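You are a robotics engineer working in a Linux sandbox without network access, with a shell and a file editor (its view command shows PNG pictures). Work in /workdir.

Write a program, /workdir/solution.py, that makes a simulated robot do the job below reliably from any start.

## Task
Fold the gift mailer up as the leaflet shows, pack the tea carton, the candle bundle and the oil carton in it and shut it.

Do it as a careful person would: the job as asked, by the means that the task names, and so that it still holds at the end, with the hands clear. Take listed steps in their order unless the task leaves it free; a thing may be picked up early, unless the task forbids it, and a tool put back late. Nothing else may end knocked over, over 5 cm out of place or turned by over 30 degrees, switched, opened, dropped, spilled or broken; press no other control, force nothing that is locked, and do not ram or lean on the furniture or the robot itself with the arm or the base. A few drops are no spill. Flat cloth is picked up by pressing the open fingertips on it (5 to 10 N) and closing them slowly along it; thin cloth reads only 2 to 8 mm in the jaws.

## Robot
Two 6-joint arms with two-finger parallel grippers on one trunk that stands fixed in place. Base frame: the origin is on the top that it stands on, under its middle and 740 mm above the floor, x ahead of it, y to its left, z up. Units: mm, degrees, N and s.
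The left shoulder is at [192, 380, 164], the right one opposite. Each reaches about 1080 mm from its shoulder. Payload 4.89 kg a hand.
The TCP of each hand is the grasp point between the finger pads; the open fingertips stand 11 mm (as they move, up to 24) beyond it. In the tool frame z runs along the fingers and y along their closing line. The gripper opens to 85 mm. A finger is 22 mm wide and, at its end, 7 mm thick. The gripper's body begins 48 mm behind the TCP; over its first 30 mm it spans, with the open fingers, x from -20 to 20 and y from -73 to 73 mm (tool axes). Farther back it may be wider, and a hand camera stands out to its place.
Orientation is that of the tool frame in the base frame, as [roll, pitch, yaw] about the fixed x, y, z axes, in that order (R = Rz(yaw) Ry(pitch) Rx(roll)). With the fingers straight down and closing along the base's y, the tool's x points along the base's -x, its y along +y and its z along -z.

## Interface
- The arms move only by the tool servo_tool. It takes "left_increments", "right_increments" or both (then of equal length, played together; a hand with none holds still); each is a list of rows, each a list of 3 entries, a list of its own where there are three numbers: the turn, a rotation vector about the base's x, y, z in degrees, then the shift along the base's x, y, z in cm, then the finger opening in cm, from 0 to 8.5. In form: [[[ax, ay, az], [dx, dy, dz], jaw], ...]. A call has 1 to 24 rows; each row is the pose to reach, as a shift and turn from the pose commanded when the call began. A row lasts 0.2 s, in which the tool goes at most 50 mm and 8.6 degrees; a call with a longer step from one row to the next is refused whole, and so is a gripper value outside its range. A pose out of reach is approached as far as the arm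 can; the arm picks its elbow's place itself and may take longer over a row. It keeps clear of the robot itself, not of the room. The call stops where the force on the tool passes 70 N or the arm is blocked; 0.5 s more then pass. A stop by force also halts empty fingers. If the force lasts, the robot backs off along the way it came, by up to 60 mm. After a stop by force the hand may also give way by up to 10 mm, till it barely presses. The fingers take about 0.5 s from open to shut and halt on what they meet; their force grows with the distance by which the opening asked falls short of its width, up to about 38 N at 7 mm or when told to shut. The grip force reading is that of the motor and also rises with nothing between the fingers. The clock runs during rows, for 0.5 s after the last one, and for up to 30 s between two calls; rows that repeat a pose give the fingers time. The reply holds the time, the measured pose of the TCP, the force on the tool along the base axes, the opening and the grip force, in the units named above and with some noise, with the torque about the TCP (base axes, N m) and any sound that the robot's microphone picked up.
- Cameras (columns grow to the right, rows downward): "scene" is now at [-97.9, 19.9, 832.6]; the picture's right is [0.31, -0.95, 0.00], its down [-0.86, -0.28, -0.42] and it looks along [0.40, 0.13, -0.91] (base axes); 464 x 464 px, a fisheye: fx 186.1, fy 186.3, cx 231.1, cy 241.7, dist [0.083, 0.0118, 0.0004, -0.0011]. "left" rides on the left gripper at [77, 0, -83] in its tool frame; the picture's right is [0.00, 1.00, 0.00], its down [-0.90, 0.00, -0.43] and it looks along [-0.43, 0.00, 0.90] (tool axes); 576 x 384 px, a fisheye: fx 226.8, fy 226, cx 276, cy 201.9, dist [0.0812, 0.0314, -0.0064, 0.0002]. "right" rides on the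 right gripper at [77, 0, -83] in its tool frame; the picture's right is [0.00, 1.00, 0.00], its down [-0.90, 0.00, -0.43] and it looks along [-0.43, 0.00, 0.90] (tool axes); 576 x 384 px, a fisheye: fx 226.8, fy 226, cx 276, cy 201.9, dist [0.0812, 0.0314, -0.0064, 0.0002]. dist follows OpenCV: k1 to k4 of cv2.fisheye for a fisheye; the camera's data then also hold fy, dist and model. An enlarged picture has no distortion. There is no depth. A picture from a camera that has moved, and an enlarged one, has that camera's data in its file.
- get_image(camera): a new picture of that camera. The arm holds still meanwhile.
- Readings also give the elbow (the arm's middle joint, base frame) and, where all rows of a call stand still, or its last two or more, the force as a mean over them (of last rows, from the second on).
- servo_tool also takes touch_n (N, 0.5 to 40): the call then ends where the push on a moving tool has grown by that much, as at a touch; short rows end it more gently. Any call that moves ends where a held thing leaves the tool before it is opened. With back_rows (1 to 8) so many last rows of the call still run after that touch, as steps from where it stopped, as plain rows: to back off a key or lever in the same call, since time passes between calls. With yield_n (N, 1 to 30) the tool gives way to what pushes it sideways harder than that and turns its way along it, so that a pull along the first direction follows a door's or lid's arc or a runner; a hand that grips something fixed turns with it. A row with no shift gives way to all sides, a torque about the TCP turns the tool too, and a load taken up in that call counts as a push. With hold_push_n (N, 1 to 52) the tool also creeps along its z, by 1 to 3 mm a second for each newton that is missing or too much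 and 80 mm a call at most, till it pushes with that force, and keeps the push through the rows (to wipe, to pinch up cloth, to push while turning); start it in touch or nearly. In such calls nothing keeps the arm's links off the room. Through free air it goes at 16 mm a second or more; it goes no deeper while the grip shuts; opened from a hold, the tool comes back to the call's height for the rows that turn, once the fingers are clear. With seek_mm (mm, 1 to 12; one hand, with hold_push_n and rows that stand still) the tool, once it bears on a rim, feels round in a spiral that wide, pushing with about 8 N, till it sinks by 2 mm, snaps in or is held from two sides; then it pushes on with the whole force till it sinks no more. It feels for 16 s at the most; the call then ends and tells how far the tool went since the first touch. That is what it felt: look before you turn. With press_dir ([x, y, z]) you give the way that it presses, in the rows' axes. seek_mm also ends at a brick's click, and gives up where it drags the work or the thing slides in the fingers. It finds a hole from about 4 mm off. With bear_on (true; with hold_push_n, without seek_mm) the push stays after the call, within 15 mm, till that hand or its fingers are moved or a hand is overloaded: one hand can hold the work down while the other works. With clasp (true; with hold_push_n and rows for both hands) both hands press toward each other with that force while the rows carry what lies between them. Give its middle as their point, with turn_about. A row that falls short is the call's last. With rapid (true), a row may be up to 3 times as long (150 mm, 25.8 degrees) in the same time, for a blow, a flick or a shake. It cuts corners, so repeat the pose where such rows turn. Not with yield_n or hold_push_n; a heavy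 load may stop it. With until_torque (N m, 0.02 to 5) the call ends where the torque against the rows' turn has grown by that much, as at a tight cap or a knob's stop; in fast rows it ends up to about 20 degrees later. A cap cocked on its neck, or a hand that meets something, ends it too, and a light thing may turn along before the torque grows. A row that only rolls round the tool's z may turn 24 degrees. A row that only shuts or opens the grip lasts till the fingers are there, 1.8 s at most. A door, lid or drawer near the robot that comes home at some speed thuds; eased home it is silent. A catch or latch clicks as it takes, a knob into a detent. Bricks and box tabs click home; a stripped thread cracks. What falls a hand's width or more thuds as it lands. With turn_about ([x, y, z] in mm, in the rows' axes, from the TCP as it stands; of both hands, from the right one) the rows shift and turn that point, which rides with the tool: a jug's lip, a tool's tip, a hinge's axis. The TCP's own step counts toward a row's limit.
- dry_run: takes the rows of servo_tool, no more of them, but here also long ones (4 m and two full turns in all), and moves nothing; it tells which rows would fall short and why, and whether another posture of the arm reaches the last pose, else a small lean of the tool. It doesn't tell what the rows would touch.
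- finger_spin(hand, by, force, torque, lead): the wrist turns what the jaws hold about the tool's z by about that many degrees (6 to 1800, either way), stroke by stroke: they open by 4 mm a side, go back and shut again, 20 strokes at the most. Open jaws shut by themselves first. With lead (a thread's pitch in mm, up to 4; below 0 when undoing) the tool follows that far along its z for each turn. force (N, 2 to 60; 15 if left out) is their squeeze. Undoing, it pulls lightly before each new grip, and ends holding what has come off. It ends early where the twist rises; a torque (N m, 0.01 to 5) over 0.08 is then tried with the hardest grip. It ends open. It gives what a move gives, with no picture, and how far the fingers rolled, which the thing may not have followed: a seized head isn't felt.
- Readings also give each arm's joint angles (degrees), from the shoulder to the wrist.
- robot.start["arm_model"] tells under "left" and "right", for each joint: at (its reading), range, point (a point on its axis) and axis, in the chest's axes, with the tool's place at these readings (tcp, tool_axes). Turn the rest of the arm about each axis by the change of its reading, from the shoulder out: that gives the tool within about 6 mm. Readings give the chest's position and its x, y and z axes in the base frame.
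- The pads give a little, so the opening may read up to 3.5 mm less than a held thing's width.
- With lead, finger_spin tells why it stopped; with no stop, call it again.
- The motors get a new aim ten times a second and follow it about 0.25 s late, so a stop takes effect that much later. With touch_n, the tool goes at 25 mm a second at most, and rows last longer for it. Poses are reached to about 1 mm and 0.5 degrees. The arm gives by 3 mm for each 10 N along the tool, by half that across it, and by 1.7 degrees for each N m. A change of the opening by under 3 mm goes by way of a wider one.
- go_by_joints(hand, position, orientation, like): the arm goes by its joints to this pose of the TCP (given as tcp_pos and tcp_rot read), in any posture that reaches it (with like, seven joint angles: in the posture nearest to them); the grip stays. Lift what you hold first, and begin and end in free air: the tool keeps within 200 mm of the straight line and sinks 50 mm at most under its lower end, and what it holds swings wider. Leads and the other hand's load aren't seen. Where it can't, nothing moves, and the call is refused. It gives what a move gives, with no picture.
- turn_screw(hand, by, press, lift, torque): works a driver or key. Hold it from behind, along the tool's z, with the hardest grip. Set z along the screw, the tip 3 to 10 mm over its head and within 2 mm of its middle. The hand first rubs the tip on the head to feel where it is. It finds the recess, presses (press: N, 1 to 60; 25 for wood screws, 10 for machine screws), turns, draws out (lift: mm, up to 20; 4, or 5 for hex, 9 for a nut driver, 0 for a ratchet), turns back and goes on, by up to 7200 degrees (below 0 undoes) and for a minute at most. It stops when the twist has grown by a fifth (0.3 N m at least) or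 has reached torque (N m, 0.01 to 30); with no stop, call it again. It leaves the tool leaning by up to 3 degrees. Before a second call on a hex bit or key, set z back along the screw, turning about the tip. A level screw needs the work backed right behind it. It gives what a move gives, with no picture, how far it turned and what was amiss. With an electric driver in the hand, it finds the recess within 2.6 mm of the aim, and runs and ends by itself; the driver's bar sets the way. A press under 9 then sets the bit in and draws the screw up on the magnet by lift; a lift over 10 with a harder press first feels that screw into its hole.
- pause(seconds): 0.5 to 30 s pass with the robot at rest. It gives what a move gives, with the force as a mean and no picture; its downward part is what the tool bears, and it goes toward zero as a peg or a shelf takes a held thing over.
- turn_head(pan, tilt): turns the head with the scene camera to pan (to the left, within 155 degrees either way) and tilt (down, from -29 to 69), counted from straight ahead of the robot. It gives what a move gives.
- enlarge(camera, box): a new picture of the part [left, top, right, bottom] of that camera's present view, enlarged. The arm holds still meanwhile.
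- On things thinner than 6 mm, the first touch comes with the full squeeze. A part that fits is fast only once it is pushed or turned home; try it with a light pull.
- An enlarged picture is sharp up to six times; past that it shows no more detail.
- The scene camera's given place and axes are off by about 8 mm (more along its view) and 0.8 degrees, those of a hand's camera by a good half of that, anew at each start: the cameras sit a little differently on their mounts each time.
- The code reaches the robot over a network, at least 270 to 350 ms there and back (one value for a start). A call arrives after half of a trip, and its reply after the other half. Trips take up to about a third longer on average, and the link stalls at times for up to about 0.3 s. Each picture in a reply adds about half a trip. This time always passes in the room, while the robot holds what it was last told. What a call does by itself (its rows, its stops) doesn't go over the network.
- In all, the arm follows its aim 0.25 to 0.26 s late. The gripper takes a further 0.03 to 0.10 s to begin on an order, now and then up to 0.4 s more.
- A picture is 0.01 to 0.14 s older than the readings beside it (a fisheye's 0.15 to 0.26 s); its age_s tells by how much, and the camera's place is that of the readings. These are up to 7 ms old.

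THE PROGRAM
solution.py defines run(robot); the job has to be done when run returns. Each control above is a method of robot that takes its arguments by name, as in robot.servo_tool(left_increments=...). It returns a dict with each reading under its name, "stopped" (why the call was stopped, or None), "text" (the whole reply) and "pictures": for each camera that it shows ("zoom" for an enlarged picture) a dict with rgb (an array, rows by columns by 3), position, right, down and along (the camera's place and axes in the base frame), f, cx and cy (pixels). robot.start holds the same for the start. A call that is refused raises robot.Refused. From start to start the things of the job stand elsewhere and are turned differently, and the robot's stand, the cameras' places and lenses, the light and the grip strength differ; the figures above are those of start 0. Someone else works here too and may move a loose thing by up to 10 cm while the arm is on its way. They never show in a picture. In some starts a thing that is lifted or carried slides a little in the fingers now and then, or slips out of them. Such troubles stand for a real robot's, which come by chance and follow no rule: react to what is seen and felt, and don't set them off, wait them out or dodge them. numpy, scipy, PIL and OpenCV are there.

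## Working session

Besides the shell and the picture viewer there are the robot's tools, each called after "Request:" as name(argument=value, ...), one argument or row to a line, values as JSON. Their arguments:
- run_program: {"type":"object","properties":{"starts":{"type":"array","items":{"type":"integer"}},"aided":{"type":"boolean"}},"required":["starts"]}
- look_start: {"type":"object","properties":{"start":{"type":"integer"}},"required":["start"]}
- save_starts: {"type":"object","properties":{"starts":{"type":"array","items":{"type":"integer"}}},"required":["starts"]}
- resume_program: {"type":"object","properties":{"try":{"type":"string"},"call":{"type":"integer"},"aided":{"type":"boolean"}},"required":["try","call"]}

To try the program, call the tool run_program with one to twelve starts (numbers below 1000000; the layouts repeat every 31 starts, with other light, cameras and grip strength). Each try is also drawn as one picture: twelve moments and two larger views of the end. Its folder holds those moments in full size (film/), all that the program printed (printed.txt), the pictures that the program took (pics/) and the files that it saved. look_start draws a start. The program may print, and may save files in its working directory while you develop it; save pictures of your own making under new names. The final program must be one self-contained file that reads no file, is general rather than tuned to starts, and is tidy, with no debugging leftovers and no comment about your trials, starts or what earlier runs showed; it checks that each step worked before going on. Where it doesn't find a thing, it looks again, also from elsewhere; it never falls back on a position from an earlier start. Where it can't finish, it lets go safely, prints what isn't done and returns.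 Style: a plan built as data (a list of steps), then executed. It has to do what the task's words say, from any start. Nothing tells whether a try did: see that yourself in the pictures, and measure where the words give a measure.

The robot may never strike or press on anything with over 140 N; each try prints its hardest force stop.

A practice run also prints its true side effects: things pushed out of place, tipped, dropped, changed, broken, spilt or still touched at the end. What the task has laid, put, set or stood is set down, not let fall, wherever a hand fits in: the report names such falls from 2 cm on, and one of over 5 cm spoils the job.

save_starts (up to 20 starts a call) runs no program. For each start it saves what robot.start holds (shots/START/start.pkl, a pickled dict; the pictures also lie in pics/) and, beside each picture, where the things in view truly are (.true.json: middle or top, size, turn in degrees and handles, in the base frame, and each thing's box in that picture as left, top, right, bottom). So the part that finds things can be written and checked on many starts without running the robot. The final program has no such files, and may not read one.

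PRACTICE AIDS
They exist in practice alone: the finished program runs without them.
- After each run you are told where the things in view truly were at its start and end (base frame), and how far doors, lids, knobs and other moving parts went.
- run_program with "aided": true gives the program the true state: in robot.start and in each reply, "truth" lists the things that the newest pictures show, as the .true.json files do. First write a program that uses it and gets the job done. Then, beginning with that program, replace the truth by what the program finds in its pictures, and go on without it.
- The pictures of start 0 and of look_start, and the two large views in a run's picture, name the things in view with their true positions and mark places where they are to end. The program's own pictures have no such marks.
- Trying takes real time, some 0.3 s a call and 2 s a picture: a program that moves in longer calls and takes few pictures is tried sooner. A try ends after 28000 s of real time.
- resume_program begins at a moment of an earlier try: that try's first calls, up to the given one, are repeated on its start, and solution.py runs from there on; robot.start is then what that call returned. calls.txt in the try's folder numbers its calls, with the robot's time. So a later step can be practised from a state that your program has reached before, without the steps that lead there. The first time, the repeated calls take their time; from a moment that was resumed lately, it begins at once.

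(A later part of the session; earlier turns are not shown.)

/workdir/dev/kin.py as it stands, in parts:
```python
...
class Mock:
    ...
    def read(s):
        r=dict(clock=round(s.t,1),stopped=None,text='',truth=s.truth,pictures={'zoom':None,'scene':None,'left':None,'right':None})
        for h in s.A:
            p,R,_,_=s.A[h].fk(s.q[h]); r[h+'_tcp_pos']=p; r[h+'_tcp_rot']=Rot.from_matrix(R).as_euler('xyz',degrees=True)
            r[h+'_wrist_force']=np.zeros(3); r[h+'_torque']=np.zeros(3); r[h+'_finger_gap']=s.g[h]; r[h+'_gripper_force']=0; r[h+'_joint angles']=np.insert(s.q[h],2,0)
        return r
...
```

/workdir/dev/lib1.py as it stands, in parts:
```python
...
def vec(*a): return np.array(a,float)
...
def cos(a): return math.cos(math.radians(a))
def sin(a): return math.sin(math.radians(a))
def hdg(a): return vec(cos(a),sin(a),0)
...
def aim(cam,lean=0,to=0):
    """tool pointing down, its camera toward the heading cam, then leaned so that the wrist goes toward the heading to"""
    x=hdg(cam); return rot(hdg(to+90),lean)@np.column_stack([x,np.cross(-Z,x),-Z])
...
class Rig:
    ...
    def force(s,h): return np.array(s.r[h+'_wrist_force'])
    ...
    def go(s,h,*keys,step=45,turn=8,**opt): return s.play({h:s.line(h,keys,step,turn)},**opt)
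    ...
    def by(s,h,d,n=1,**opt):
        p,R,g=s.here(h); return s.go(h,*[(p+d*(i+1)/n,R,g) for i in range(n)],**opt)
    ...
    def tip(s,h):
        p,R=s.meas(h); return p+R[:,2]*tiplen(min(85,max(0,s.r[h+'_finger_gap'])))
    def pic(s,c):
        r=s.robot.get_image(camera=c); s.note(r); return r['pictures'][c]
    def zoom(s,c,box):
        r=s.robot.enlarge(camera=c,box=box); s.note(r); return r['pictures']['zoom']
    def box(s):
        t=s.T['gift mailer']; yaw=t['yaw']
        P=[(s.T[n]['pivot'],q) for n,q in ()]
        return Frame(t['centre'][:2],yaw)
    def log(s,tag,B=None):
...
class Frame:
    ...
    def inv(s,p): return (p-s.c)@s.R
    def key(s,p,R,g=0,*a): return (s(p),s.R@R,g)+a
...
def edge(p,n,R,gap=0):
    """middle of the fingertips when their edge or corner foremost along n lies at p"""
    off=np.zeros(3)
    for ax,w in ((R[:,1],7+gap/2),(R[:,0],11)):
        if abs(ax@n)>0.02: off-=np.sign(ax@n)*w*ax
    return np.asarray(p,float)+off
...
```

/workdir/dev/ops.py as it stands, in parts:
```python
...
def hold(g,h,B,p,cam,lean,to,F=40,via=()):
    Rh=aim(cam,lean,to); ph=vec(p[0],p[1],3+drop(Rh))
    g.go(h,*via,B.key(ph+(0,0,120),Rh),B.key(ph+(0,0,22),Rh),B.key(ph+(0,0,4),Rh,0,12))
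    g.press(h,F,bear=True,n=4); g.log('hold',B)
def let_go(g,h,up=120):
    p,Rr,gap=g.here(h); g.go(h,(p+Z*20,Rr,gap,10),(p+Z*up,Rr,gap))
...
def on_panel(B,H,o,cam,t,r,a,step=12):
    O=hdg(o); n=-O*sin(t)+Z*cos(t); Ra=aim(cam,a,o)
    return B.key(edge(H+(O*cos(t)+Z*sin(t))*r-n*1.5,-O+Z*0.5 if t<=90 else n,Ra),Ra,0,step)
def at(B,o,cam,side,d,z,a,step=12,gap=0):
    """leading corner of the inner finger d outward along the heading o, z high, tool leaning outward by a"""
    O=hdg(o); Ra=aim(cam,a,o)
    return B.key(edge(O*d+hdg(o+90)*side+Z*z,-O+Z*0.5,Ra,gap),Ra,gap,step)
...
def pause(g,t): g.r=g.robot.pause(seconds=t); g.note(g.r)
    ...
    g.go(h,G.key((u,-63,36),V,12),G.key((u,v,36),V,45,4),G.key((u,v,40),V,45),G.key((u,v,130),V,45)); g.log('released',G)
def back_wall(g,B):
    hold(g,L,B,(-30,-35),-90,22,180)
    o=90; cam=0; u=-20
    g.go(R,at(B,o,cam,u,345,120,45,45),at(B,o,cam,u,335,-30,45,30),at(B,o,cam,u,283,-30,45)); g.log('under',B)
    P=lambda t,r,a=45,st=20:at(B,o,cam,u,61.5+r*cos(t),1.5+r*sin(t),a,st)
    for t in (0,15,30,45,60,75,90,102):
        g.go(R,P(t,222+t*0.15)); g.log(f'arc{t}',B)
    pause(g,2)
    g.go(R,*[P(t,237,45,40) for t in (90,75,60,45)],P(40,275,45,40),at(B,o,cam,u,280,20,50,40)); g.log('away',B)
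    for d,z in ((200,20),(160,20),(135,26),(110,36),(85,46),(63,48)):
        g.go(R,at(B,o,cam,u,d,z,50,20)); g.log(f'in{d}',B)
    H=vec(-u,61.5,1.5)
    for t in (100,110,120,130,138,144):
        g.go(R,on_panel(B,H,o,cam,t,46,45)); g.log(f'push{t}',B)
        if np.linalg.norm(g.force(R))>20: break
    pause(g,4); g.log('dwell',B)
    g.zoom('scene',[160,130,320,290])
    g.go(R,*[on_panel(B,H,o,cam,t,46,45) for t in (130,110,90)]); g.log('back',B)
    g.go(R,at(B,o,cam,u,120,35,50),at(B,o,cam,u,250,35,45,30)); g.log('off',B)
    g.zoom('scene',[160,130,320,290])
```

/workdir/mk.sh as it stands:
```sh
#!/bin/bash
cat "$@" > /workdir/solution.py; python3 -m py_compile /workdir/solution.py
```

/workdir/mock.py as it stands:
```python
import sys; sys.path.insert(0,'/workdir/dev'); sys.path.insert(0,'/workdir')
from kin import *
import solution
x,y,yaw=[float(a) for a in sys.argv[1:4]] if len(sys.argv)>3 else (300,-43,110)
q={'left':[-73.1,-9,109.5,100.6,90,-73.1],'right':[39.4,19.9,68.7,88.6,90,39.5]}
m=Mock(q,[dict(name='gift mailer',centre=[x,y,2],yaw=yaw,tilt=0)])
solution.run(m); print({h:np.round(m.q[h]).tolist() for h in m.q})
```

Request:
resume_program(
  try="027_start0",
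  call=53,
  aided=true,
)

```text
start 0: the program ran to its end; ended at 196 s after 31 calls; force stops 0; side effects: gift is still touched; picture: runs/029_start0/film.png
truly, at the start (base frame, mm): gift mailer middle [206.0, 221.0, 2.0], turned 106.0 degrees; tea carton middle [333.0, 618.0, 18.0], turned -91.0 degrees; gift mailer inside top [202.0, 220.0, 3.0], turned 106.0 degrees; candle bundle middle [173.0, 625.0, 18.0], turned -96.0 degrees; oil carton middle [253.0, 622.0, 20.0], turned -91.0 degrees; order board middle [248.0, 622.0, 4.0], turned -93.0 degrees; gift mailer left front ear middle [330.0, 128.0, 2.0], turned to -0.0 degrees (shut 90.0, open 0.0); gift mailer left inner wall middle [262.0, 22.0, 2.0], turned to 0.0 degrees (shut 90.0, open 0.0); gift mailer left wall top middle [252.0, 57.0, 2.0], turned to 0.0 degrees (shut 90.0, open 0.0); gift mailer left outer wall middle [242.0, 93.0, 2.0], turned to 0.0 degrees (shut 90.0, open 0.0); gift mailer front wall middle [297.0, 247.0, 2.0], turned to 0.0 degrees (shut 90.0, open 0.0)
truly, at the end (base frame, mm): gift mailer middle [301.0, -22.0, 2.0], turned -91.0 degrees; tea carton middle [333.0, 618.0, 18.0], turned -91.0 degrees; gift mailer inside top [305.0, -23.0, 3.0], turned -91.0 degrees; candle bundle middle [173.0, 625.0, 18.0], turned -96.0 degrees; oil carton middle [253.0, 622.0, 20.0], turned -91.0 degrees; gift mailer front wall middle [233.0, -21.0, 35.0], turned to 79.4 degrees (shut 90.0, open 0.0); gift mailer left front ear middle [235.0, 101.0, 34.0], turned to -0.9 degrees (shut 90.0, open 0.0); gift mailer left outer wall middle [303.0, 110.0, 2.0], turned to 0.1 degrees (shut 90.0, open 0.0); gift mailer back wall middle [374.0, -24.0, 34.0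], turned to 70.0 degrees (shut 90.0, open 0.0); gift mailer left back ear middle [376.0, 98.0, 32.0], turned to -0.1 degrees (shut 90.0, open 0.0); gift mailer left wall top middle [304.0, 147.0, 2.0], turned to -0.1 degrees (shut 90.0, open 0.0); gift mailer tuck flap middle [490.0, -26.0, 173.0], turned to 1.1 degrees (shut 90.0, open 0.0); gift mailer lid middle [427.0, -25.0, 108.0], turned to -24.4 degrees (shut 90.0, open 0.0); gift mailer right front ear middle [230.0, -144.0, 34.0], turned to -0.9 degrees (shut 90.0, open 0.0); gift mailer left inner wall middle [305.0, 184.0, 2.0], turned to -0.1 degrees (shut 90.0, open 0.0); gift mailer right outer wall middle [298.0, -155.0, 2.0], turned to 0.1 degrees (shut 90.0, open 0.0)
truly, parts that move: gift mailer left front ear turns from 90 (shut) to 0 (open) degrees: -0 at the start, -1 to -0 on the way, -0.9 at the end; gift mailer left inner wall turns from 90 (shut) to 0 (open) degrees: 0 at the start, -0.1 to 0 on the way, -0.1 at the end; gift mailer left wall top turns from 90 (shut) to 0 (open) degrees: 0 at the start, -0.1 to 0 on the way, -0.1 at the end; gift mailer left outer wall turns from 90 (shut) to 0 (open) degrees: 0 at the start, 0 to 0.1 on the way, 0.1 at the end; gift mailer front wall turns from 90 (shut) to 0 (open) degrees: 0 at the start, 0 to 79.6 on the way, 79.4 at the end; gift mailer right inner wall turns from 90 (shut) to 0 (open) degrees: -0 at the start, -0 to -0 on the way, -0 at the end; gift mailer right wall top turns from 90 (shut) to 0 (open) degrees: -0.1 at the start, -0.1 to -0.1 on the way, -0.1 at the end; gift mailer right front ear turns from 90 (shut) to 0 (open) degrees: -1 at the start, -1 to -0.9 on the way, -0.9 at the end
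,2.0,-0.8) g0 | 302,-22,2 y-90 t0 BW=83 FW=80 LFE=-1 L=9 RFE=-1 TF=3
[12] arc102 t=162.7 L:-31.5,-32.3,2.9 F(-3.6,-4.3,39.1) g0 R:19.1,17.6,228.3 F(0.6,1.1,0.3) g0 | 302,-22,2 y-90 t0 BW=95 FW=80 LFE=-1 L=8 RFE=-1 TF=3
[14] away t=169.4 L:-31.4,-32.2,2.9 F(-1.9,-4.7,38.2) g0 R:19.6,282.0,15.3 F(-0.2,-0.7,0.2) g0 | 302,-22,2 y-90 t0 BW=45 FW=80 LFE=-1 L=1 RFE=-1 TF=1
[15] in200 t=171.1 L:-31.4,-32.2,2.9 F(-3.0,-4.7,39.3) g0 R:21.1,206.2,14.2 F(0.5,-0.8,0.7) g0 | 302,-22,2 y-90 t0 BW=45 FW=80 LFE=-1 L=1 RFE=-1 TF=1
[16] in160 t=172.6 L:-31.2,-32.1,2.9 F(-4.4,-4.6,40.0) g0 R:20.2,164.5,15.3 F(-0.4,-0.9,0.2) g0 | 302,-22,2 y-90 t0 BW=45 FW=80 LFE=-1 L=1 TF=1
[17] in135 t=173.9 L:-31.2,-32.0,2.9 F(-1.9,-4.7,39.1) g0 R:19.7,140.0,19.7 F(0.2,0.1,0.0) g0 | 302,-22,2 y-90 t0 BW=49 FW=80 LFE=-1 L=1 TF=1
[18] in110 t=175.1 L:-31.2,-32.0,2.9 F(-2.9,-3.6,38.2) g0 R:20.1,114.9,30.4 F(-0.6,-0.1,-0.2) g0 | 302,-22,2 y-90 t0 BW=59 FW=80 LFE=-1 L=1 TF=1
[19] in85 t=176.5 L:-31.2,-32.0,2.9 F(-2.7,-5.2,38.5) g0 R:18.8,89.5,42.0 F(-0.6,1.6,-0.8) g0 | 302,-22,2 y-90 t0 BW=68 FW=80 LFE=-1 L=2 TF=1
[20] in63 t=177.7 L:-31.2,-31.9,2.9 F(-2.0,-3.7,38.7) g0 R:19.6,68.4,43.6 F(-0.3,1.4,1.0) g0 | 302,-22,2 y-90 t0 BW=86 FW=80 LFE=-1
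[21] push100 t=178.8 L:-31.2,-31.9,2.9 F(-4.2,-3.9,39.4) g0 R:18.8,61.5,42.9 F(-1.1,3.9,-1.2) g0 | 302,-22,2 y-90 t0 BW=95 FW=80 LFE=-1
[22] push110 t=179.9 L:-31.2,-31.9,2.9 F(-2.6,-3.6,38.9) g0 R:18.7,53.0,41.8 F(1.7,3.2,1.9) g0 | 302,-22,2 y-90 t0 BW=106 FW=80 LFE=-1
[23] push120 t=180.9 L:-31.2,-31.9,2.8 F(-2.2,-4.1,37.9) g0 R:18.5,48.4,40.1 F(-0.6,10.3,4.0) g0 | 302,-22,2 y-90 t0 BW=111 FW=80 LFE=-1 L=-10
[24] push130 t=182.1 L:-31.2,-31.9,2.8 F(-2.5,-3.7,37.9) g0 R:18.5,42.8,37.7 F(-0.6,13.0,7.4) g0 | 302,-22,2 y-90 t0 BW=119 FW=80 LFE=-1 L=-24
[25] push138 t=183.4 L:-31.5,-32.8,3.0 F(-2.6,-7.1,38.3) g0 R:19.0,30.0,41.7 F(1.1,16.5,1.7) g0 | 301,-22,2 y-91 t0 BW=127 FW=79 LFE=-1 L=-39
[26] push144 t=184.6 L:-31.4,-32.8,3.0 F(-1.6,-8.4,38.6) g0 R:18.9,26.3,38.6 F(-1.4,15.8,3.4) g0 | 301,-22,2 y-91 t0 BW=133 FW=79 LFE=-1 L=-50
[27] dwell t=189.5 L:-31.4,-32.9,3.0 F(-1.8,-9.1,38.8) g0 R:19.0,25.1,38.5 F(-1.7,13.6,4.5) g0 | 301,-22,2 y-91 t0 BW=134 FW=79 LFE=-1 L=-52
[29] back t=192.1 L:-31.4,-32.8,3.0 F(-1.3,-7.6,39.8) g0 R:19.6,67.3,43.5 F(0.0,0.4,0.1) g0 | 301,-22,2 y-91 t0 BW=94 FW=79 LFE=-1 L=-24 TF=1
[30] off t=195.1 L:-31.3,-32.7,3.0 F(-0.9,-7.3,39.7) g0 R:18.5,254.3,29.1 F(-0.4,0.1,-0.1) g0 | 301,-22,2 y-91 t0 BW=70 FW=79 LFE=-1 L=-24 RFE=-1 TF=1
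```

```bash
cd /workdir; head -10 runs/029_start0/printed.txt | cut -d'|' -f2 ; cat > sheet.py <<'EOF'
import sys,glob
from PIL import Image
fs=sys.argv[2:]; n=len(fs); c=min(n,3 if n<7 else 4); s=1500//max(c,2) if c>2 else 640
ims=[Image.open(f).convert('RGB') for f in fs]
h=max(int(s*i.size[1]/i.size[0]) for i in ims)
W=Image.new('RGB',(c*s,h*((n+c-1)//c)))
for i,im in enumerate(ims): W.paste(im.resize((s,int(s*im.size[1]/im.size[0])),Image.LANCZOS),((i%c)*s,(i//c)*h))
W.save(sys.argv[1])
EOF
python3 sheet.py pics/m.png runs/029_start0/pics/*zoom.png
```

```text
 303,-21,2 y-90 t0 FW=80 LFE=-1 RFE=-1
 302,-21,2 y-90 t0 FW=80 LFE=-1 RFE=-1 TF=2
 302,-21,2 y-90 t0 BW=4 FW=80 LFE=-1 L=5 RFE=-1 TF=3
 302,-22,2 y-90 t0 BW=12 FW=80 LFE=-1 L=10 RFE=-1 TF=3
 302,-22,2 y-90 t0 BW=23 FW=80 LFE=-1 L=12 RFE=-1 TF=4
 302,-22,2 y-90 t0 BW=37 FW=80 LFE=-1 L=12 RFE=-1 TF=4
 302,-22,2 y-90 t0 BW=52 FW=80 LFE=-1 L=11 RFE=-1 TF=3
 302,-22,2 y-90 t0 BW=68 FW=80 LFE=-1 L=9 RFE=-1 TF=3
 302,-22,2 y-90 t0 BW=83 FW=80 LFE=-1 L=9 RFE=-1 TF=3
 302,-22,2 y-90 t0 BW=95 FW=80 LFE=-1 L=8 RFE=-1 TF=3
```

View /workdir/pics/m.png

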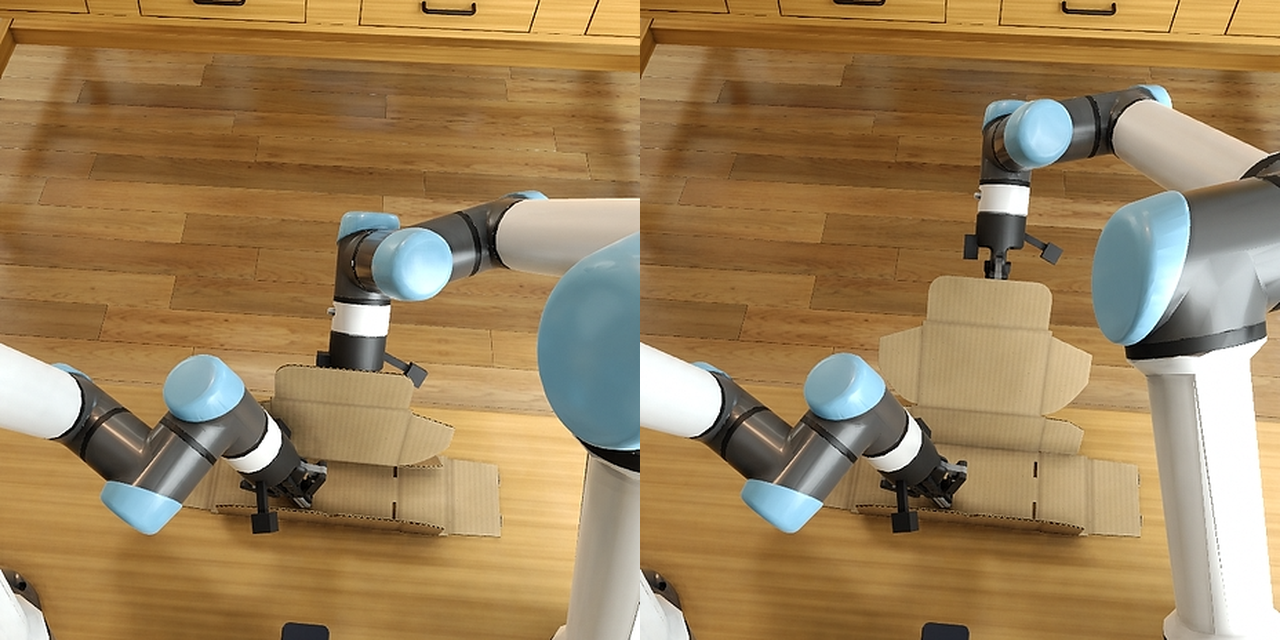

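```bash
cd /workdir; python3 - <<'EOF'
s=open('dev/ops.py').read()
a=s.index("def back_wall")
s=s[:a]+'''def overfold(g,h,B,o,cam,side,lean,r,target,dwell=6):
    O=hdg(o); H=O*61.5+hdg(o+90)*side+Z*1.5; t=target
    g.go(h,*[on_panel(B,H,o,cam,a,r,lean) for a in (100,115,130,t)])
    for i in range(3):
        g.log(f'over {t:.0f}',B)
        k=on_panel(B,H,o,cam,t,r,lean); n=-O*sin(t)+Z*cos(t); short=(B.inv(k[0])-B.inv(g.tip(h)))@n if i==0 else None
        want=on_panel(B,H,o,cam,target,r,lean)[0]; n=B.d(*(-O*sin(target)+Z*cos(target))); short=(want-g.tip(h))@n
        if short<1 or np.linalg.norm(g.force(h))>28: break
        g.by(h,n*min(6,short*1.5),2)
    pause(g,dwell); g.log('dwell',B)
    g.go(h,*[on_panel(B,H,o,cam,a,r,lean) for a in (130,110,90)])
def back_wall(g,B):
    hold(g,L,B,(-35,-30),-90,22,180)
    o=90; cam=0; u=-20
    P=lambda t,r,a=45,st=25:at(B,o,cam,u,61.5+r*cos(t),1.5+r*sin(t),a,st)
    g.go(R,at(B,o,cam,u,345,120,45,45),at(B,o,cam,u,335,-30,45,30),at(B,o,cam,u,283,-30,45),*[P(t,222+t*0.15) for t in range(0,101,10)]); g.log('arc',B)
    g.go(R,*[P(t,237,45,40) for t in (90,75,60,45)],P(38,280,45,40),at(B,o,cam,u,280,20,50,40),*[at(B,o,cam,u,d,z,50,st) for d,z,st in ((170,20,40),(135,26,15),(110,38,15),(85,50,15),(63,54,15))]); g.log('in',B)
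    overfold(g,R,B,o,cam,u,48,53,146)
    g.go(R,at(B,o,cam,u,120,35,50),at(B,o,cam,u,200,35,50,30),B.key((230,190,50),aim(cam,40,45),0),B.key((230,120,110),aim(cam,25,0),0)); g.log('off',B)
def ear(g,h,B,su,sv,top=152,dwell=6):
    """su: side of the box, sv: -1 front, +1 back"""
    Ra=aim(90-90*su,22,90-90*su); z=30; r=43; H=vec(94*su,(61.5+z*0.12)*sv,z)
    def K(t,off=0,dz=0,st=12):
        d=vec(su*cos(t),-sv*sin(t),0); n=vec(-su*sin(t),-sv*cos(t),0)
        p=edge(H+d*r-n*(1.5+off),n,Ra); p[2]=z+dz
        return B.key(p,Ra,0,st)
    p=B.inv(K(0,14)[0])
    g.go(h,B.key(p+vec(65*su,0,80),Ra,0),B.key(p+vec(40*su,0,0),Ra,0),K(0,14,0,20),K(0),*[K(t) for t in (20,40,60,80)]); g.log('ear80',B)
    g.go(h,*[K(t) for t in (100,120,135,top)]); g.log('ear',B)
    pause(g,dwell); g.log('dwell',B)
    g.go(h,*[K(t,0,0,20) for t in (130,105,80)],B.key((160*su,20*sv,50),Ra,0),B.key((200*su,30*sv,110),Ra,0)); g.log('off',B)
'''
open('dev/ops.py','w').write(s)
EOF
cat > dev/e2.py <<'EOF'
def run(robot):
    g=Rig(robot); g.pic('scene'); B=g.box()
    back_wall(g,B); B=g.box()
    ear(g,R,B,1,1); ear(g,R,B,1,-1)
    let_go(g,L); g.go(L,B.key((-200,0,130),aim(180,22,180)))
    B=g.box(); hold(g,R,B,(30,0),0,18,0)
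    ear(g,L,B,-1,1); ear(g,L,B,-1,-1)
    g.zoom('scene',[160,130,320,290])
EOF
./mk.sh dev/lib1.py dev/ops.py dev/e2.py; python3 mock.py 303 -21 -90 | grep '!!'
```

```text
   !! call 1: left.up-wall -276, left.el-wall -276, left.fo-wall -266 {'left': [34.0, 10.0, 143.0, 166.0, 72.0, 36.0]}
   !! call 3: right.palm-table -29 {'right': [18.0, 63.0, 47.0, 66.0, 77.0, -77.0]}
   !! call 4: right.palm-table -29 {'right': [27.0, 17.0, 86.0, 61.0, 72.0, -70.0]}
   !! call 13: right.up-wall -347, right.el-wall -347, right.fo-wall -337, right.palm-own sh -3, right.palm-own up 4, right elbow -4, right joint2 1, right.w2-own sh 8, right.w2-own up 14 {'right': [13.0, -12.0, 155.0, 148.0, 69.0, -76.0]}
   !! call 15: right elbow 4, right.up-wall -269, right.el-wall -269 {'right': [-10.0, -41.0, 149.0, 104.0, 68.0, -101.0]}
   !! call 23: left.up-wall -318, left.el-wall -318, left.fo-wall -308, left elbow -3, left joint2 2 {'left': [22.0, -5.0, 151.0, 155.0, 70.0, -67.0]}
```

```bash
cd /workdir; ls; ls dev runs; cat mk.sh; cat dev/lib1.py
```

```text
__pycache__
dev
lay.py
mk.sh
mock.py
p.sh
pics
runs
sheet.py
shots
solution.py
start0
dev:
cam.py
e1.py
e2.py
geo.py
kin.py
lib0.py
lib1.py
ops.py
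ops0.py
tops.py

runs:
002_start1
004_start0
005_start6
006_start6
007_start0
008_start0
009_start0
010_start0
011_start0
012_start0
013_start0
014_start0
015_start0
016_start0
017_start0
018_start0
019_start0
020_start0
021_start0
022_start0
023_start0
024_start0
025_start0
026_start0
027_start0
028_start0
029_start0
#!/bin/bash
cat "$@" > /workdir/solution.py; python3 -m py_compile /workdir/solution.py
import numpy as np, json, math
from scipy.spatial.transform import Rotation as Rot
HANDS=('left','right')
def vec(*a): return np.array(a,float)
def unit(v): v=np.asarray(v,float); return v/np.linalg.norm(v)
def rot(axis,deg): return Rot.from_rotvec(unit(axis)*np.radians(deg)).as_matrix()
def cos(a): return math.cos(math.radians(a))
def sin(a): return math.sin(math.radians(a))
def hdg(a): return vec(cos(a),sin(a),0)
X,Y,Z=np.eye(3)
def aim(cam,lean=0,to=0):
    """tool pointing down, its camera toward the heading cam, then leaned so that the wrist goes toward the heading to"""
    x=hdg(cam); return rot(hdg(to+90),lean)@np.column_stack([x,np.cross(-Z,x),-Z])
def tiplen(g): return float(np.interp(g,[0,10,20,30,45,60,72,85],[23.9,24.1,24.0,23.4,21.7,19.0,15.7,11]))
def split(h,p,R):
    """tilt (rotation vector) and camera heading, unwrapped away from the wrist's end stop"""
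    ax=np.cross(-Z,R[:,2]); n=np.linalg.norm(ax); t=ax/max(n,1e-9)*math.degrees(math.atan2(n,-R[2,2]))
    x=Rot.from_rotvec(-t,degrees=True).apply(R[:,0]); side=1 if h=='left' else -1
    w=p-R[:,2]*266-vec(60,420*side,0); stop=math.degrees(math.atan2(w[1],w[0])+side*math.asin(min(1,134/math.hypot(w[0],w[1]))))
    return t,stop+(math.degrees(math.atan2(x[1],x[0]))-stop)%360
class Rig:
    def __init__(s,robot):
        s.robot=robot; s.r=robot.start; s.p={}; s.R={}; s.g={}; s.T={}; s.n=0
        for h in HANDS: s.sync(h); s.g[h]=min(85.,max(0.,s.r[h+'_finger_gap']))
        s.note(s.r)
    def note(s,r):
        s.n+=1
        for t in r.get('truth') or []: s.T[t['name'].replace('gift mailer ','')]=dict(t,n=s.n)
    def meas(s,h): return np.array(s.r[h+'_tcp_pos'],float),Rot.from_euler('xyz',s.r[h+'_tcp_rot'],degrees=True).as_matrix()
    def sync(s,h): s.p[h],s.R[h]=s.meas(h)
    def force(s,h): return np.array(s.r[h+'_wrist_force'])
    def play(s,paths,**opt):
        n=max(len(v) for v in paths.values())
        for a in range(0,n,24):
            args={}; last={}
            for h,path in paths.items():
                seg=[path[min(i,len(path)-1)] for i in range(a,min(n,a+24))]
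                args[h+'_increments']=[[[round(float(x),3) for x in Rot.from_matrix(R@s.R[h].T).as_rotvec(degrees=True)],[round(float(x),3) for x in (p-s.p[h])/10],round(float(g)/10,3)] for p,R,g in seg]
                last[h]=seg[-1]
            s.r=s.robot.servo_tool(**args,**opt); s.note(s.r)
            for h in paths: s.p[h],s.R[h],s.g[h]=last[h]
            for k,v in s.r.items():
                if 'out of reach' in k: print('SHORT',k,v)
            if s.r['stopped']:
                print('STOP',s.r['stopped'][:150])
                for h in paths: s.sync(h)
                return s.r['stopped']
        for h in paths:
            if 'hold_push_n' in opt: s.p[h]=s.meas(h)[0]
            elif np.linalg.norm(s.force(h))<1.2: s.sync(h)
    def here(s,h): return (s.p[h]+s.R[h][:,2]*tiplen(s.g[h]),s.R[h],s.g[h])
    def line(s,h,keys,step=45,turn=8):
        """keys: (point, R, gap); the point is the middle between the fingertips"""
        out=[]; p0,R0,g0=s.here(h); t0,c0=split(h,p0,R0)
        for k in keys:
            p,R,g=k[:3]; st=k[3] if len(k)>3 else step
            p=np.asarray(p,float); t1,c1=split(h,p,R)
            n=max(1,math.ceil(np.linalg.norm((p-R[:,2]*24)-(p0-R0[:,2]*24))/46),math.ceil(np.linalg.norm(p-p0)/st-1e-6),math.ceil(math.hypot(np.linalg.norm(t1-t0),c1-c0)/turn+abs(c1-c0)*np.linalg.norm(t1-t0)/2000-1e-6),math.ceil(abs(g-g0)/30))
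            for i in range(1,n+1):
                f=i/n; Ri=Rot.from_rotvec(t0+(t1-t0)*f,degrees=True).as_matrix()@aim(c0+(c1-c0)*f); gi=g0+(g-g0)*f
                out.append((p0+(p-p0)*f-Ri[:,2]*tiplen(gi),Ri,gi))
            p0,R0,g0,t0,c0=p,R,g,t1,c1
        return out
    def go(s,h,*keys,step=45,turn=8,**opt): return s.play({h:s.line(h,keys,step,turn)},**opt)
    def both(s,l,r,step=45,turn=8,**opt): return s.play({'left':s.line('left',l,step,turn),'right':s.line('right',r,step,turn)},**opt)
    def by(s,h,d,n=1,**opt):
        p,R,g=s.here(h); return s.go(h,*[(p+d*(i+1)/n,R,g) for i in range(n)],**opt)
    def press(s,h,F,d=-Z,bear=False,n=4,move=0*Z):
        opt=dict(hold_push_n=F,press_dir=[float(x) for x in d])
        if bear: opt['bear_on']=True
        return s.by(h,move,n,**opt)
    def tip(s,h):
        p,R=s.meas(h); return p+R[:,2]*tiplen(min(85,max(0,s.r[h+'_finger_gap'])))
    def pic(s,c):
        r=s.robot.get_image(camera=c); s.note(r); return r['pictures'][c]
    def zoom(s,c,box):
        r=s.robot.enlarge(camera=c,box=box); s.note(r); return r['pictures']['zoom']
    def box(s):
        t=s.T['gift mailer']; yaw=t['yaw']
        P=[(s.T[n]['pivot'],q) for n,q in ()]
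        return Frame(t['centre'][:2],yaw)
    def log(s,tag,B=None):
        o=f"[{s.n-1}] {tag} t={s.r['clock']}"
        for k in HANDS:
            t=s.tip(k); f=s.force(k)
            if B: t=B.inv(t); f=f@B.R
            o+=f" {k[0].upper()}:{','.join('%.1f'%x for x in t)} F({','.join('%.1f'%x for x in f)}) g{s.r[k+'_finger_gap']:.0f}"
        m=s.T['gift mailer']
        ab=lambda n:''.join(w[0] for w in n.replace('wing','Wing G').split()).upper()
        o+=f" | {m['centre'][0]:.0f},{m['centre'][1]:.0f},{m['centre'][2]:.0f} y{m['yaw']:.0f} t{m['tilt']} "+' '.join(f"{ab(n)}={t['now']:.0f}" for n,t in sorted(s.T.items()) if 'now' in t and t['n']==s.n and abs(t['now'])>0.5)
        txt=s.r['text']
        for w in ('click','thud','crack'):
            if w in txt: o+=' <<'+w+'>>'
        print(o)
class Frame:
    def __init__(s,c,yaw): s.c=vec(c[0],c[1],0); s.yaw=yaw; s.R=rot(Z,yaw)
    def __call__(s,*p): return s.c+s.R@np.array(p if len(p)==3 else p[0],float)
    def inv(s,p): return (p-s.c)@s.R
    def key(s,p,R,g=0,*a): return (s(p),s.R@R,g)+a
    def d(s,*v): return s.R@vec(*v)
def edge(p,n,R,gap=0):
    """middle of the fingertips when their edge or corner foremost along n lies at p"""
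    off=np.zeros(3)
    for ax,w in ((R[:,1],7+gap/2),(R[:,0],11)):
        if abs(ax@n)>0.02: off-=np.sign(ax@n)*w*ax
    return np.asarray(p,float)+off
def drop(R,gap=0): return abs(R[2,1])*(7+gap/2)+abs(R[2,0])*11
```

```bash
cd /workdir; cat dev/ops.py; cat dev/e2.py; cat mock.py; cat dev/kin.py; cat p.sh
```

```text
L,R='left','right'
def hold(g,h,B,p,cam,lean,to,F=40,via=()):
    Rh=aim(cam,lean,to); ph=vec(p[0],p[1],3+drop(Rh))
    g.go(h,*via,B.key(ph+(0,0,120),Rh),B.key(ph+(0,0,22),Rh),B.key(ph+(0,0,4),Rh,0,12))
    g.press(h,F,bear=True,n=4); g.log('hold',B)
def let_go(g,h,up=120):
    p,Rr,gap=g.here(h); g.go(h,(p+Z*20,Rr,gap,10),(p+Z*up,Rr,gap))
def crease(g,h,B,E,o,cam,Lf,top=48,F=9,via=()):
    """friction lift of the flat flap's edge E (box frame), o = outward heading, Lf = radius of the edge's path"""
    O=hdg(o); V=aim(cam); P=vec(E[0],E[1],0)+O*12
    g.go(h,*via,B.key(P+Z*110,V),B.key(P+Z*22,V),B.key(P+Z*5,V,0,12))
    g.go(h,B.key(P+Z*2.0,V,0,4))
    g.press(h,3,n=6); g.log('table',B)
    d=(B.inv(g.tip(h))-P)@O+5+F/2.6
    for i in range(5):
        g.press(h,3,n=max(2,int(d/2)),move=B.d(*-O)*d); g.log('edge',B)
        f=g.force(h)@B.d(*O)
        if f>F-2.5: break
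        d=min(4,(F-f)/2.2)
    c0=B.inv(g.here(h)[0])
    C=lambda t:c0+Z*Lf*sin(t)-O*Lf*(1-cos(t))
    g.go(h,*[B.key(C(t),V,0) for t in np.linspace(0,top,int(top/2.4)+1)[1:]],hold_push_n=F,press_dir=B.d(*(-O*cos(top/2)-Z*sin(top/2))).tolist()); g.log('lifted',B)
    g.go(h,B.key(C(top)+O*20+Z*8,V,0,8),B.key(c0+O*25+Z*35,V)); g.log('let go',B)
def on_panel(B,H,o,cam,t,r,a,step=12):
    O=hdg(o); n=-O*sin(t)+Z*cos(t); Ra=aim(cam,a,o)
    return B.key(edge(H+(O*cos(t)+Z*sin(t))*r-n*1.5,-O+Z*0.5 if t<=90 else n,Ra),Ra,0,step)
def at(B,o,cam,side,d,z,a,step=12,gap=0):
    """leading corner of the inner finger d outward along the heading o, z high, tool leaning outward by a"""
    O=hdg(o); Ra=aim(cam,a,o)
    return B.key(edge(O*d+hdg(o+90)*side+Z*z,-O+Z*0.5,Ra,gap),Ra,gap,step)
def front_wall(g,B):
    hold(g,L,B,(25,35),45,22,45,via=[((480,500,260),aim(180),0)])
    o=-90; cam=180; u=-25
    crease(g,R,B,(u,-128),o,cam,67)
    H=vec(u,-61.5,1.5)
    g.go(R,at(B,o,cam,u,140,30,40),at(B,o,cam,u,135,13,40),at(B,o,cam,u,116,13,40)); g.log('under',B)
    for t,r,a in ((35,54,40),(70,52,40),(90,50,35),(110,48,25),(130,48,15),(150,48,10)):
        g.go(R,on_panel(B,H,o,cam,t,r,a)); g.log(f'push{t}',B)
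    g.go(R,*[on_panel(B,H,o,cam,t,48,15) for t in (130,110,90,70)]); g.log('back',B)
    g.by(R,B.d(0,-20,60),2); g.log('off',B)
def pause(g,t): g.r=g.robot.pause(seconds=t); g.note(g.r)
def carry(g,h,B,G,cam=0,wall=80,turn=0):
    """pinch the front wall, slide the mailer from B to G"""
    V=aim(cam); v=-61.5-45*cos(wall); u=35*(1 if cam==0 else -1)
    g.go(h,B.key((u,v,130),V,45),B.key((u,v,90),V,45),B.key((u,v,36),V,45,25))
    g.go(h,B.key((u,-61.5,36),V,12,5),B.key((u,-61.5,36),V,0),B.key((u,-61.5,36),V,0),B.key((u,-61.5,36),V,0)); g.log('pinched',B)
    dy=(G.yaw-B.yaw+180-turn)%360-180+turn; n=max(1,int(abs(dy)/20))
    g.go(h,*[Frame(B.c+(G.c-B.c)*i/n,B.yaw+dy*i/n).key((u,-61.5,36),V,0,25) for i in range(1,n+1)],turn=6); g.log('carried',G)
    g.go(h,G.key((u,-63,36),V,12),G.key((u,v,36),V,45,4),G.key((u,v,40),V,45),G.key((u,v,130),V,45)); g.log('released',G)
def overfold(g,h,B,o,cam,side,lean,r,target,dwell=6):
    O=hdg(o); H=O*61.5+hdg(o+90)*side+Z*1.5; t=target
    g.go(h,*[on_panel(B,H,o,cam,a,r,lean) for a in (100,115,130,t)])
    for i in range(3):
        g.log(f'over {t:.0f}',B)
        k=on_panel(B,H,o,cam,t,r,lean); n=-O*sin(t)+Z*cos(t); short=(B.inv(k[0])-B.inv(g.tip(h)))@n if i==0 else None
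        want=on_panel(B,H,o,cam,target,r,lean)[0]; n=B.d(*(-O*sin(target)+Z*cos(target))); short=(want-g.tip(h))@n
        if short<1 or np.linalg.norm(g.force(h))>28: break
        g.by(h,n*min(6,short*1.5),2)
    pause(g,dwell); g.log('dwell',B)
    g.go(h,*[on_panel(B,H,o,cam,a,r,lean) for a in (130,110,90)])
def back_wall(g,B):
    hold(g,L,B,(-35,-30),-90,22,180)
    o=90; cam=0; u=-20
    P=lambda t,r,a=45,st=25:at(B,o,cam,u,61.5+r*cos(t),1.5+r*sin(t),a,st)
    g.go(R,at(B,o,cam,u,345,120,45,45),at(B,o,cam,u,335,-30,45,30),at(B,o,cam,u,283,-30,45),*[P(t,222+t*0.15) for t in range(0,101,10)]); g.log('arc',B)
    g.go(R,*[P(t,237,45,40) for t in (90,75,60,45)],P(38,280,45,40),at(B,o,cam,u,280,20,50,40),*[at(B,o,cam,u,d,z,50,st) for d,z,st in ((170,20,40),(135,26,15),(110,38,15),(85,50,15),(63,54,15))]); g.log('in',B)
    overfold(g,R,B,o,cam,u,48,53,146)
    g.go(R,at(B,o,cam,u,120,35,50),at(B,o,cam,u,200,35,50,30),B.key((230,190,50),aim(cam,40,45),0),B.key((230,120,110),aim(cam,25,0),0)); g.log('off',B)
def ear(g,h,B,su,sv,top=152,dwell=6):
    """su: side of the box, sv: -1 front, +1 back"""
    Ra=aim(90-90*su,22,90-90*su); z=30; r=43; H=vec(94*su,(61.5+z*0.12)*sv,z)
    def K(t,off=0,dz=0,st=12):
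        d=vec(su*cos(t),-sv*sin(t),0); n=vec(-su*sin(t),-sv*cos(t),0)
        p=edge(H+d*r-n*(1.5+off),n,Ra); p[2]=z+dz
        return B.key(p,Ra,0,st)
    p=B.inv(K(0,14)[0])
    g.go(h,B.key(p+vec(65*su,0,80),Ra,0),B.key(p+vec(40*su,0,0),Ra,0),K(0,14,0,20),K(0),*[K(t) for t in (20,40,60,80)]); g.log('ear80',B)
    g.go(h,*[K(t) for t in (100,120,135,top)]); g.log('ear',B)
    pause(g,dwell); g.log('dwell',B)
    g.go(h,*[K(t,0,0,20) for t in (130,105,80)],B.key((160*su,20*sv,50),Ra,0),B.key((200*su,30*sv,110),Ra,0)); g.log('off',B)
def run(robot):
    g=Rig(robot); g.pic('scene'); B=g.box()
    back_wall(g,B); B=g.box()
    ear(g,R,B,1,1); ear(g,R,B,1,-1)
    let_go(g,L); g.go(L,B.key((-200,0,130),aim(180,22,180)))
    B=g.box(); hold(g,R,B,(30,0),0,18,0)
    ear(g,L,B,-1,1); ear(g,L,B,-1,-1)
    g.zoom('scene',[160,130,320,290])
import sys; sys.path.insert(0,'/workdir/dev'); sys.path.insert(0,'/workdir')
from kin import *
import solution
x,y,yaw=[float(a) for a in sys.argv[1:4]] if len(sys.argv)>3 else (300,-43,110)
q={'left':[-73.1,-9,109.5,100.6,90,-73.1],'right':[39.4,19.9,68.7,88.6,90,39.5]}
m=Mock(q,[dict(name='gift mailer',centre=[x,y,2],yaw=yaw,tilt=0)])
solution.run(m); print({h:np.round(m.q[h]).tolist() for h in m.q})
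import numpy as np, pickle
from scipy.spatial.transform import Rotation as Rot
_st=pickle.load(open('/workdir/shots/0/start.pkl','rb'))
def _r(a,t):
    K=np.array([[0,-a[2],a[1]],[a[2],0,-a[0]],[-a[1],a[0],0]]); return np.eye(3)+np.sin(t)*K+(1-np.cos(t))*K@K
class Arm:
    def __init__(s,h):
        m=_st['arm_model'][h]; I=[0,1,3,4,5,6]
        s.at=np.array(m['at'])[I]; s.rng=np.array(m['range'])[I]; s.pt=np.array(m['point'])[I]+[0,0,164]
        s.ax=np.array(m['axis'])[I]; s.ax/=np.linalg.norm(s.ax,axis=1)[:,None]
        s.tcp=np.array(m['tcp'])+[0,0,164]; s.R0=np.array(m['tool_axes']).T
    def fk(s,q):
        R=np.eye(3); t=np.zeros(3); P=[];A=[]
        for i in range(6):
            P.append(R@s.pt[i]+t); A.append(R@s.ax[i])
            Ri=_r(s.ax[i],np.radians(q[i]-s.at[i])); t=t+R@(s.pt[i]-Ri@s.pt[i]); R=R@Ri
        return R@s.tcp+t,R@s.R0,np.array(P),np.array(A)
    def ik(s,p,R,q):
        q=np.array(q,float)
        for it in range(60):
            p1,R1,P,A=s.fk(q); e=np.r_[p-p1,300*Rot.from_matrix(R@R1.T).as_rotvec()]
            if np.linalg.norm(e)<0.05: break
            J=np.vstack([np.cross(A,p1-P).T,300*A.T])
            d=np.degrees(J.T@np.linalg.solve(J@J.T+25*np.eye(6),e)); q+=d*min(1,15/np.abs(d).max())
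        return q,np.linalg.norm(e)
    def caps(s,q):
        p,R,P,A=s.fk(q); z=R[:,2]
        w1=P[3]
        return {'sh':(P[0],P[1],62),'up':(P[1],P[2],55),'el':(P[2],P[2]+(P[3]-P[2])@A[2]*A[2],55),'fo':(P[2]+(P[3]-P[2])@A[2]*A[2],P[3],45),'w1':(P[3],P[4],45),'w2':(P[4],P[5],45),'w3':(P[5],p-z*110,42),'palm':(p-z*65-R[:,1]*50,p-z*65+R[:,1]*50,22),'cam':(p-z*83+R[:,0]*77,p-z*100+R[:,0]*40,22),'fin':(p-z*50,p+z*12,12)}
def segd(a,b,c,d):
    t=np.linspace(0,1,15)[:,None]; P=a+(b-a)*t; e=d-c
    f=np.clip((P-c)@e/max(e@e,1e-9),0,1)[:,None]; return np.linalg.norm(P-c-f*e,axis=1).min()
MAST=[(np.array([0,0,0.]),np.array([0,0,120.]),48),(np.array([0,0,120.]),np.array([-110,0,830.]),25)]
class Mock:
    """kinematics only"""
    class Refused(Exception): pass
    def __init__(s,q,truth,gap=(85,0),verbose=True):
        s.A={h:Arm(h) for h in('left','right')}; s.q={h:np.array(v,float) for h,v in q.items()}; s.g=dict(zip(('left','right'),gap)); s.t=0; s.truth=truth; s.n=0
        s.start=s.read()
    def read(s):
        r=dict(clock=round(s.t,1),stopped=None,text='',truth=s.truth,pictures={'zoom':None,'scene':None,'left':None,'right':None})
        for h in s.A:
            p,R,_,_=s.A[h].fk(s.q[h]); r[h+'_tcp_pos']=p; r[h+'_tcp_rot']=Rot.from_matrix(R).as_euler('xyz',degrees=True)
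            r[h+'_wrist_force']=np.zeros(3); r[h+'_torque']=np.zeros(3); r[h+'_finger_gap']=s.g[h]; r[h+'_gripper_force']=0; r[h+'_joint angles']=np.insert(s.q[h],2,0)
        return r
    def servo_tool(s,**k):
        rows={h:k[h+'_increments'] for h in s.A if h+'_increments' in k}; s.n+=1
        base={h:s.A[h].fk(s.q[h])[:2] for h in rows}; bad={}
        def note(k,v):
            if k not in bad or v<bad[k]: bad[k]=v
        for i in range(len(next(iter(rows.values())))):
            for h,rw in rows.items():
                a,d,g=rw[i]; q,e=s.A[h].ik(base[h][0]+10*np.array(d),Rot.from_rotvec(a,degrees=True).as_matrix()@base[h][1],s.q[h])
                if e>1: note(h+' unreachable',-e)
                if np.abs(q-s.q[h]).max()>25: note(h+' fast joint',-np.abs(q-s.q[h]).max())
                m=np.minimum(q-s.A[h].rng[:,0],s.A[h].rng[:,1]-q)
                if q[2]>154: note(h+' elbow',159-q[2])
                if m.min()<4: note(f'{h} joint{m.argmin()}',m.min())
                if min(abs(q[4]),180-abs(q[4]))<12: note(h+' wrist singular',abs(q[4]))
                s.q[h]=q; s.g[h]=g*10
            C={h:s.A[h].caps(s.q[h]) for h in s.A}
            for a,ca in C['left'].items():
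                for b,cb in C['right'].items():
                    d=segd(ca[0],ca[1],cb[0],cb[1])-ca[2]-cb[2]
                    if d<(15 if a in('palm','cam','fin','w3') and b in('palm','cam','fin','w3') else 40): note(f'L.{a}-R.{b}',d)
            for h in rows:
                for a,ca in C[h].items():
                    for mm in MAST:
                        d=segd(ca[0],ca[1],mm[0],mm[1])-ca[2]-mm[2]
                        if d<25: note(f'{h}.{a}-mast',d)
                    d=min(ca[0][2],ca[1][2])-ca[2]
                    if d<5 and a!='fin': note(f'{h}.{a}-table',d)
                    if min(ca[0][0],ca[1][0])-ca[2]<-260: note(f'{h}.{a}-wall',min(ca[0][0],ca[1][0])-ca[2])
                    if a in('w2','w3','palm','cam','fin'):
                        for b in('sh','up'):
                            cb=C[h][b]; d=segd(ca[0],ca[1],cb[0],cb[1])-ca[2]-cb[2]
                            if d<20: note(f'{h}.{a}-own {b}',d)
            s.t+=0.2
        s.t+=0.9
        if bad: print(f'   !! call {s.n}:',', '.join(f'{k} {v:.0f}' for k,v in bad.items()),{h:np.round(s.q[h]).tolist() for h in rows})
        return s.read()
    def get_image(s,**k): return s.read()
    def enlarge(s,**k): return s.read()
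    def turn_head(s,**k): return s.read()
    def pause(s,**k): s.t+=k['seconds']; return s.read()
#!/bin/bash
d=${1:-$(ls -d /workdir/runs/* | sort -t/ -k4 -n | tail -1)}
cat $d/printed.txt
```

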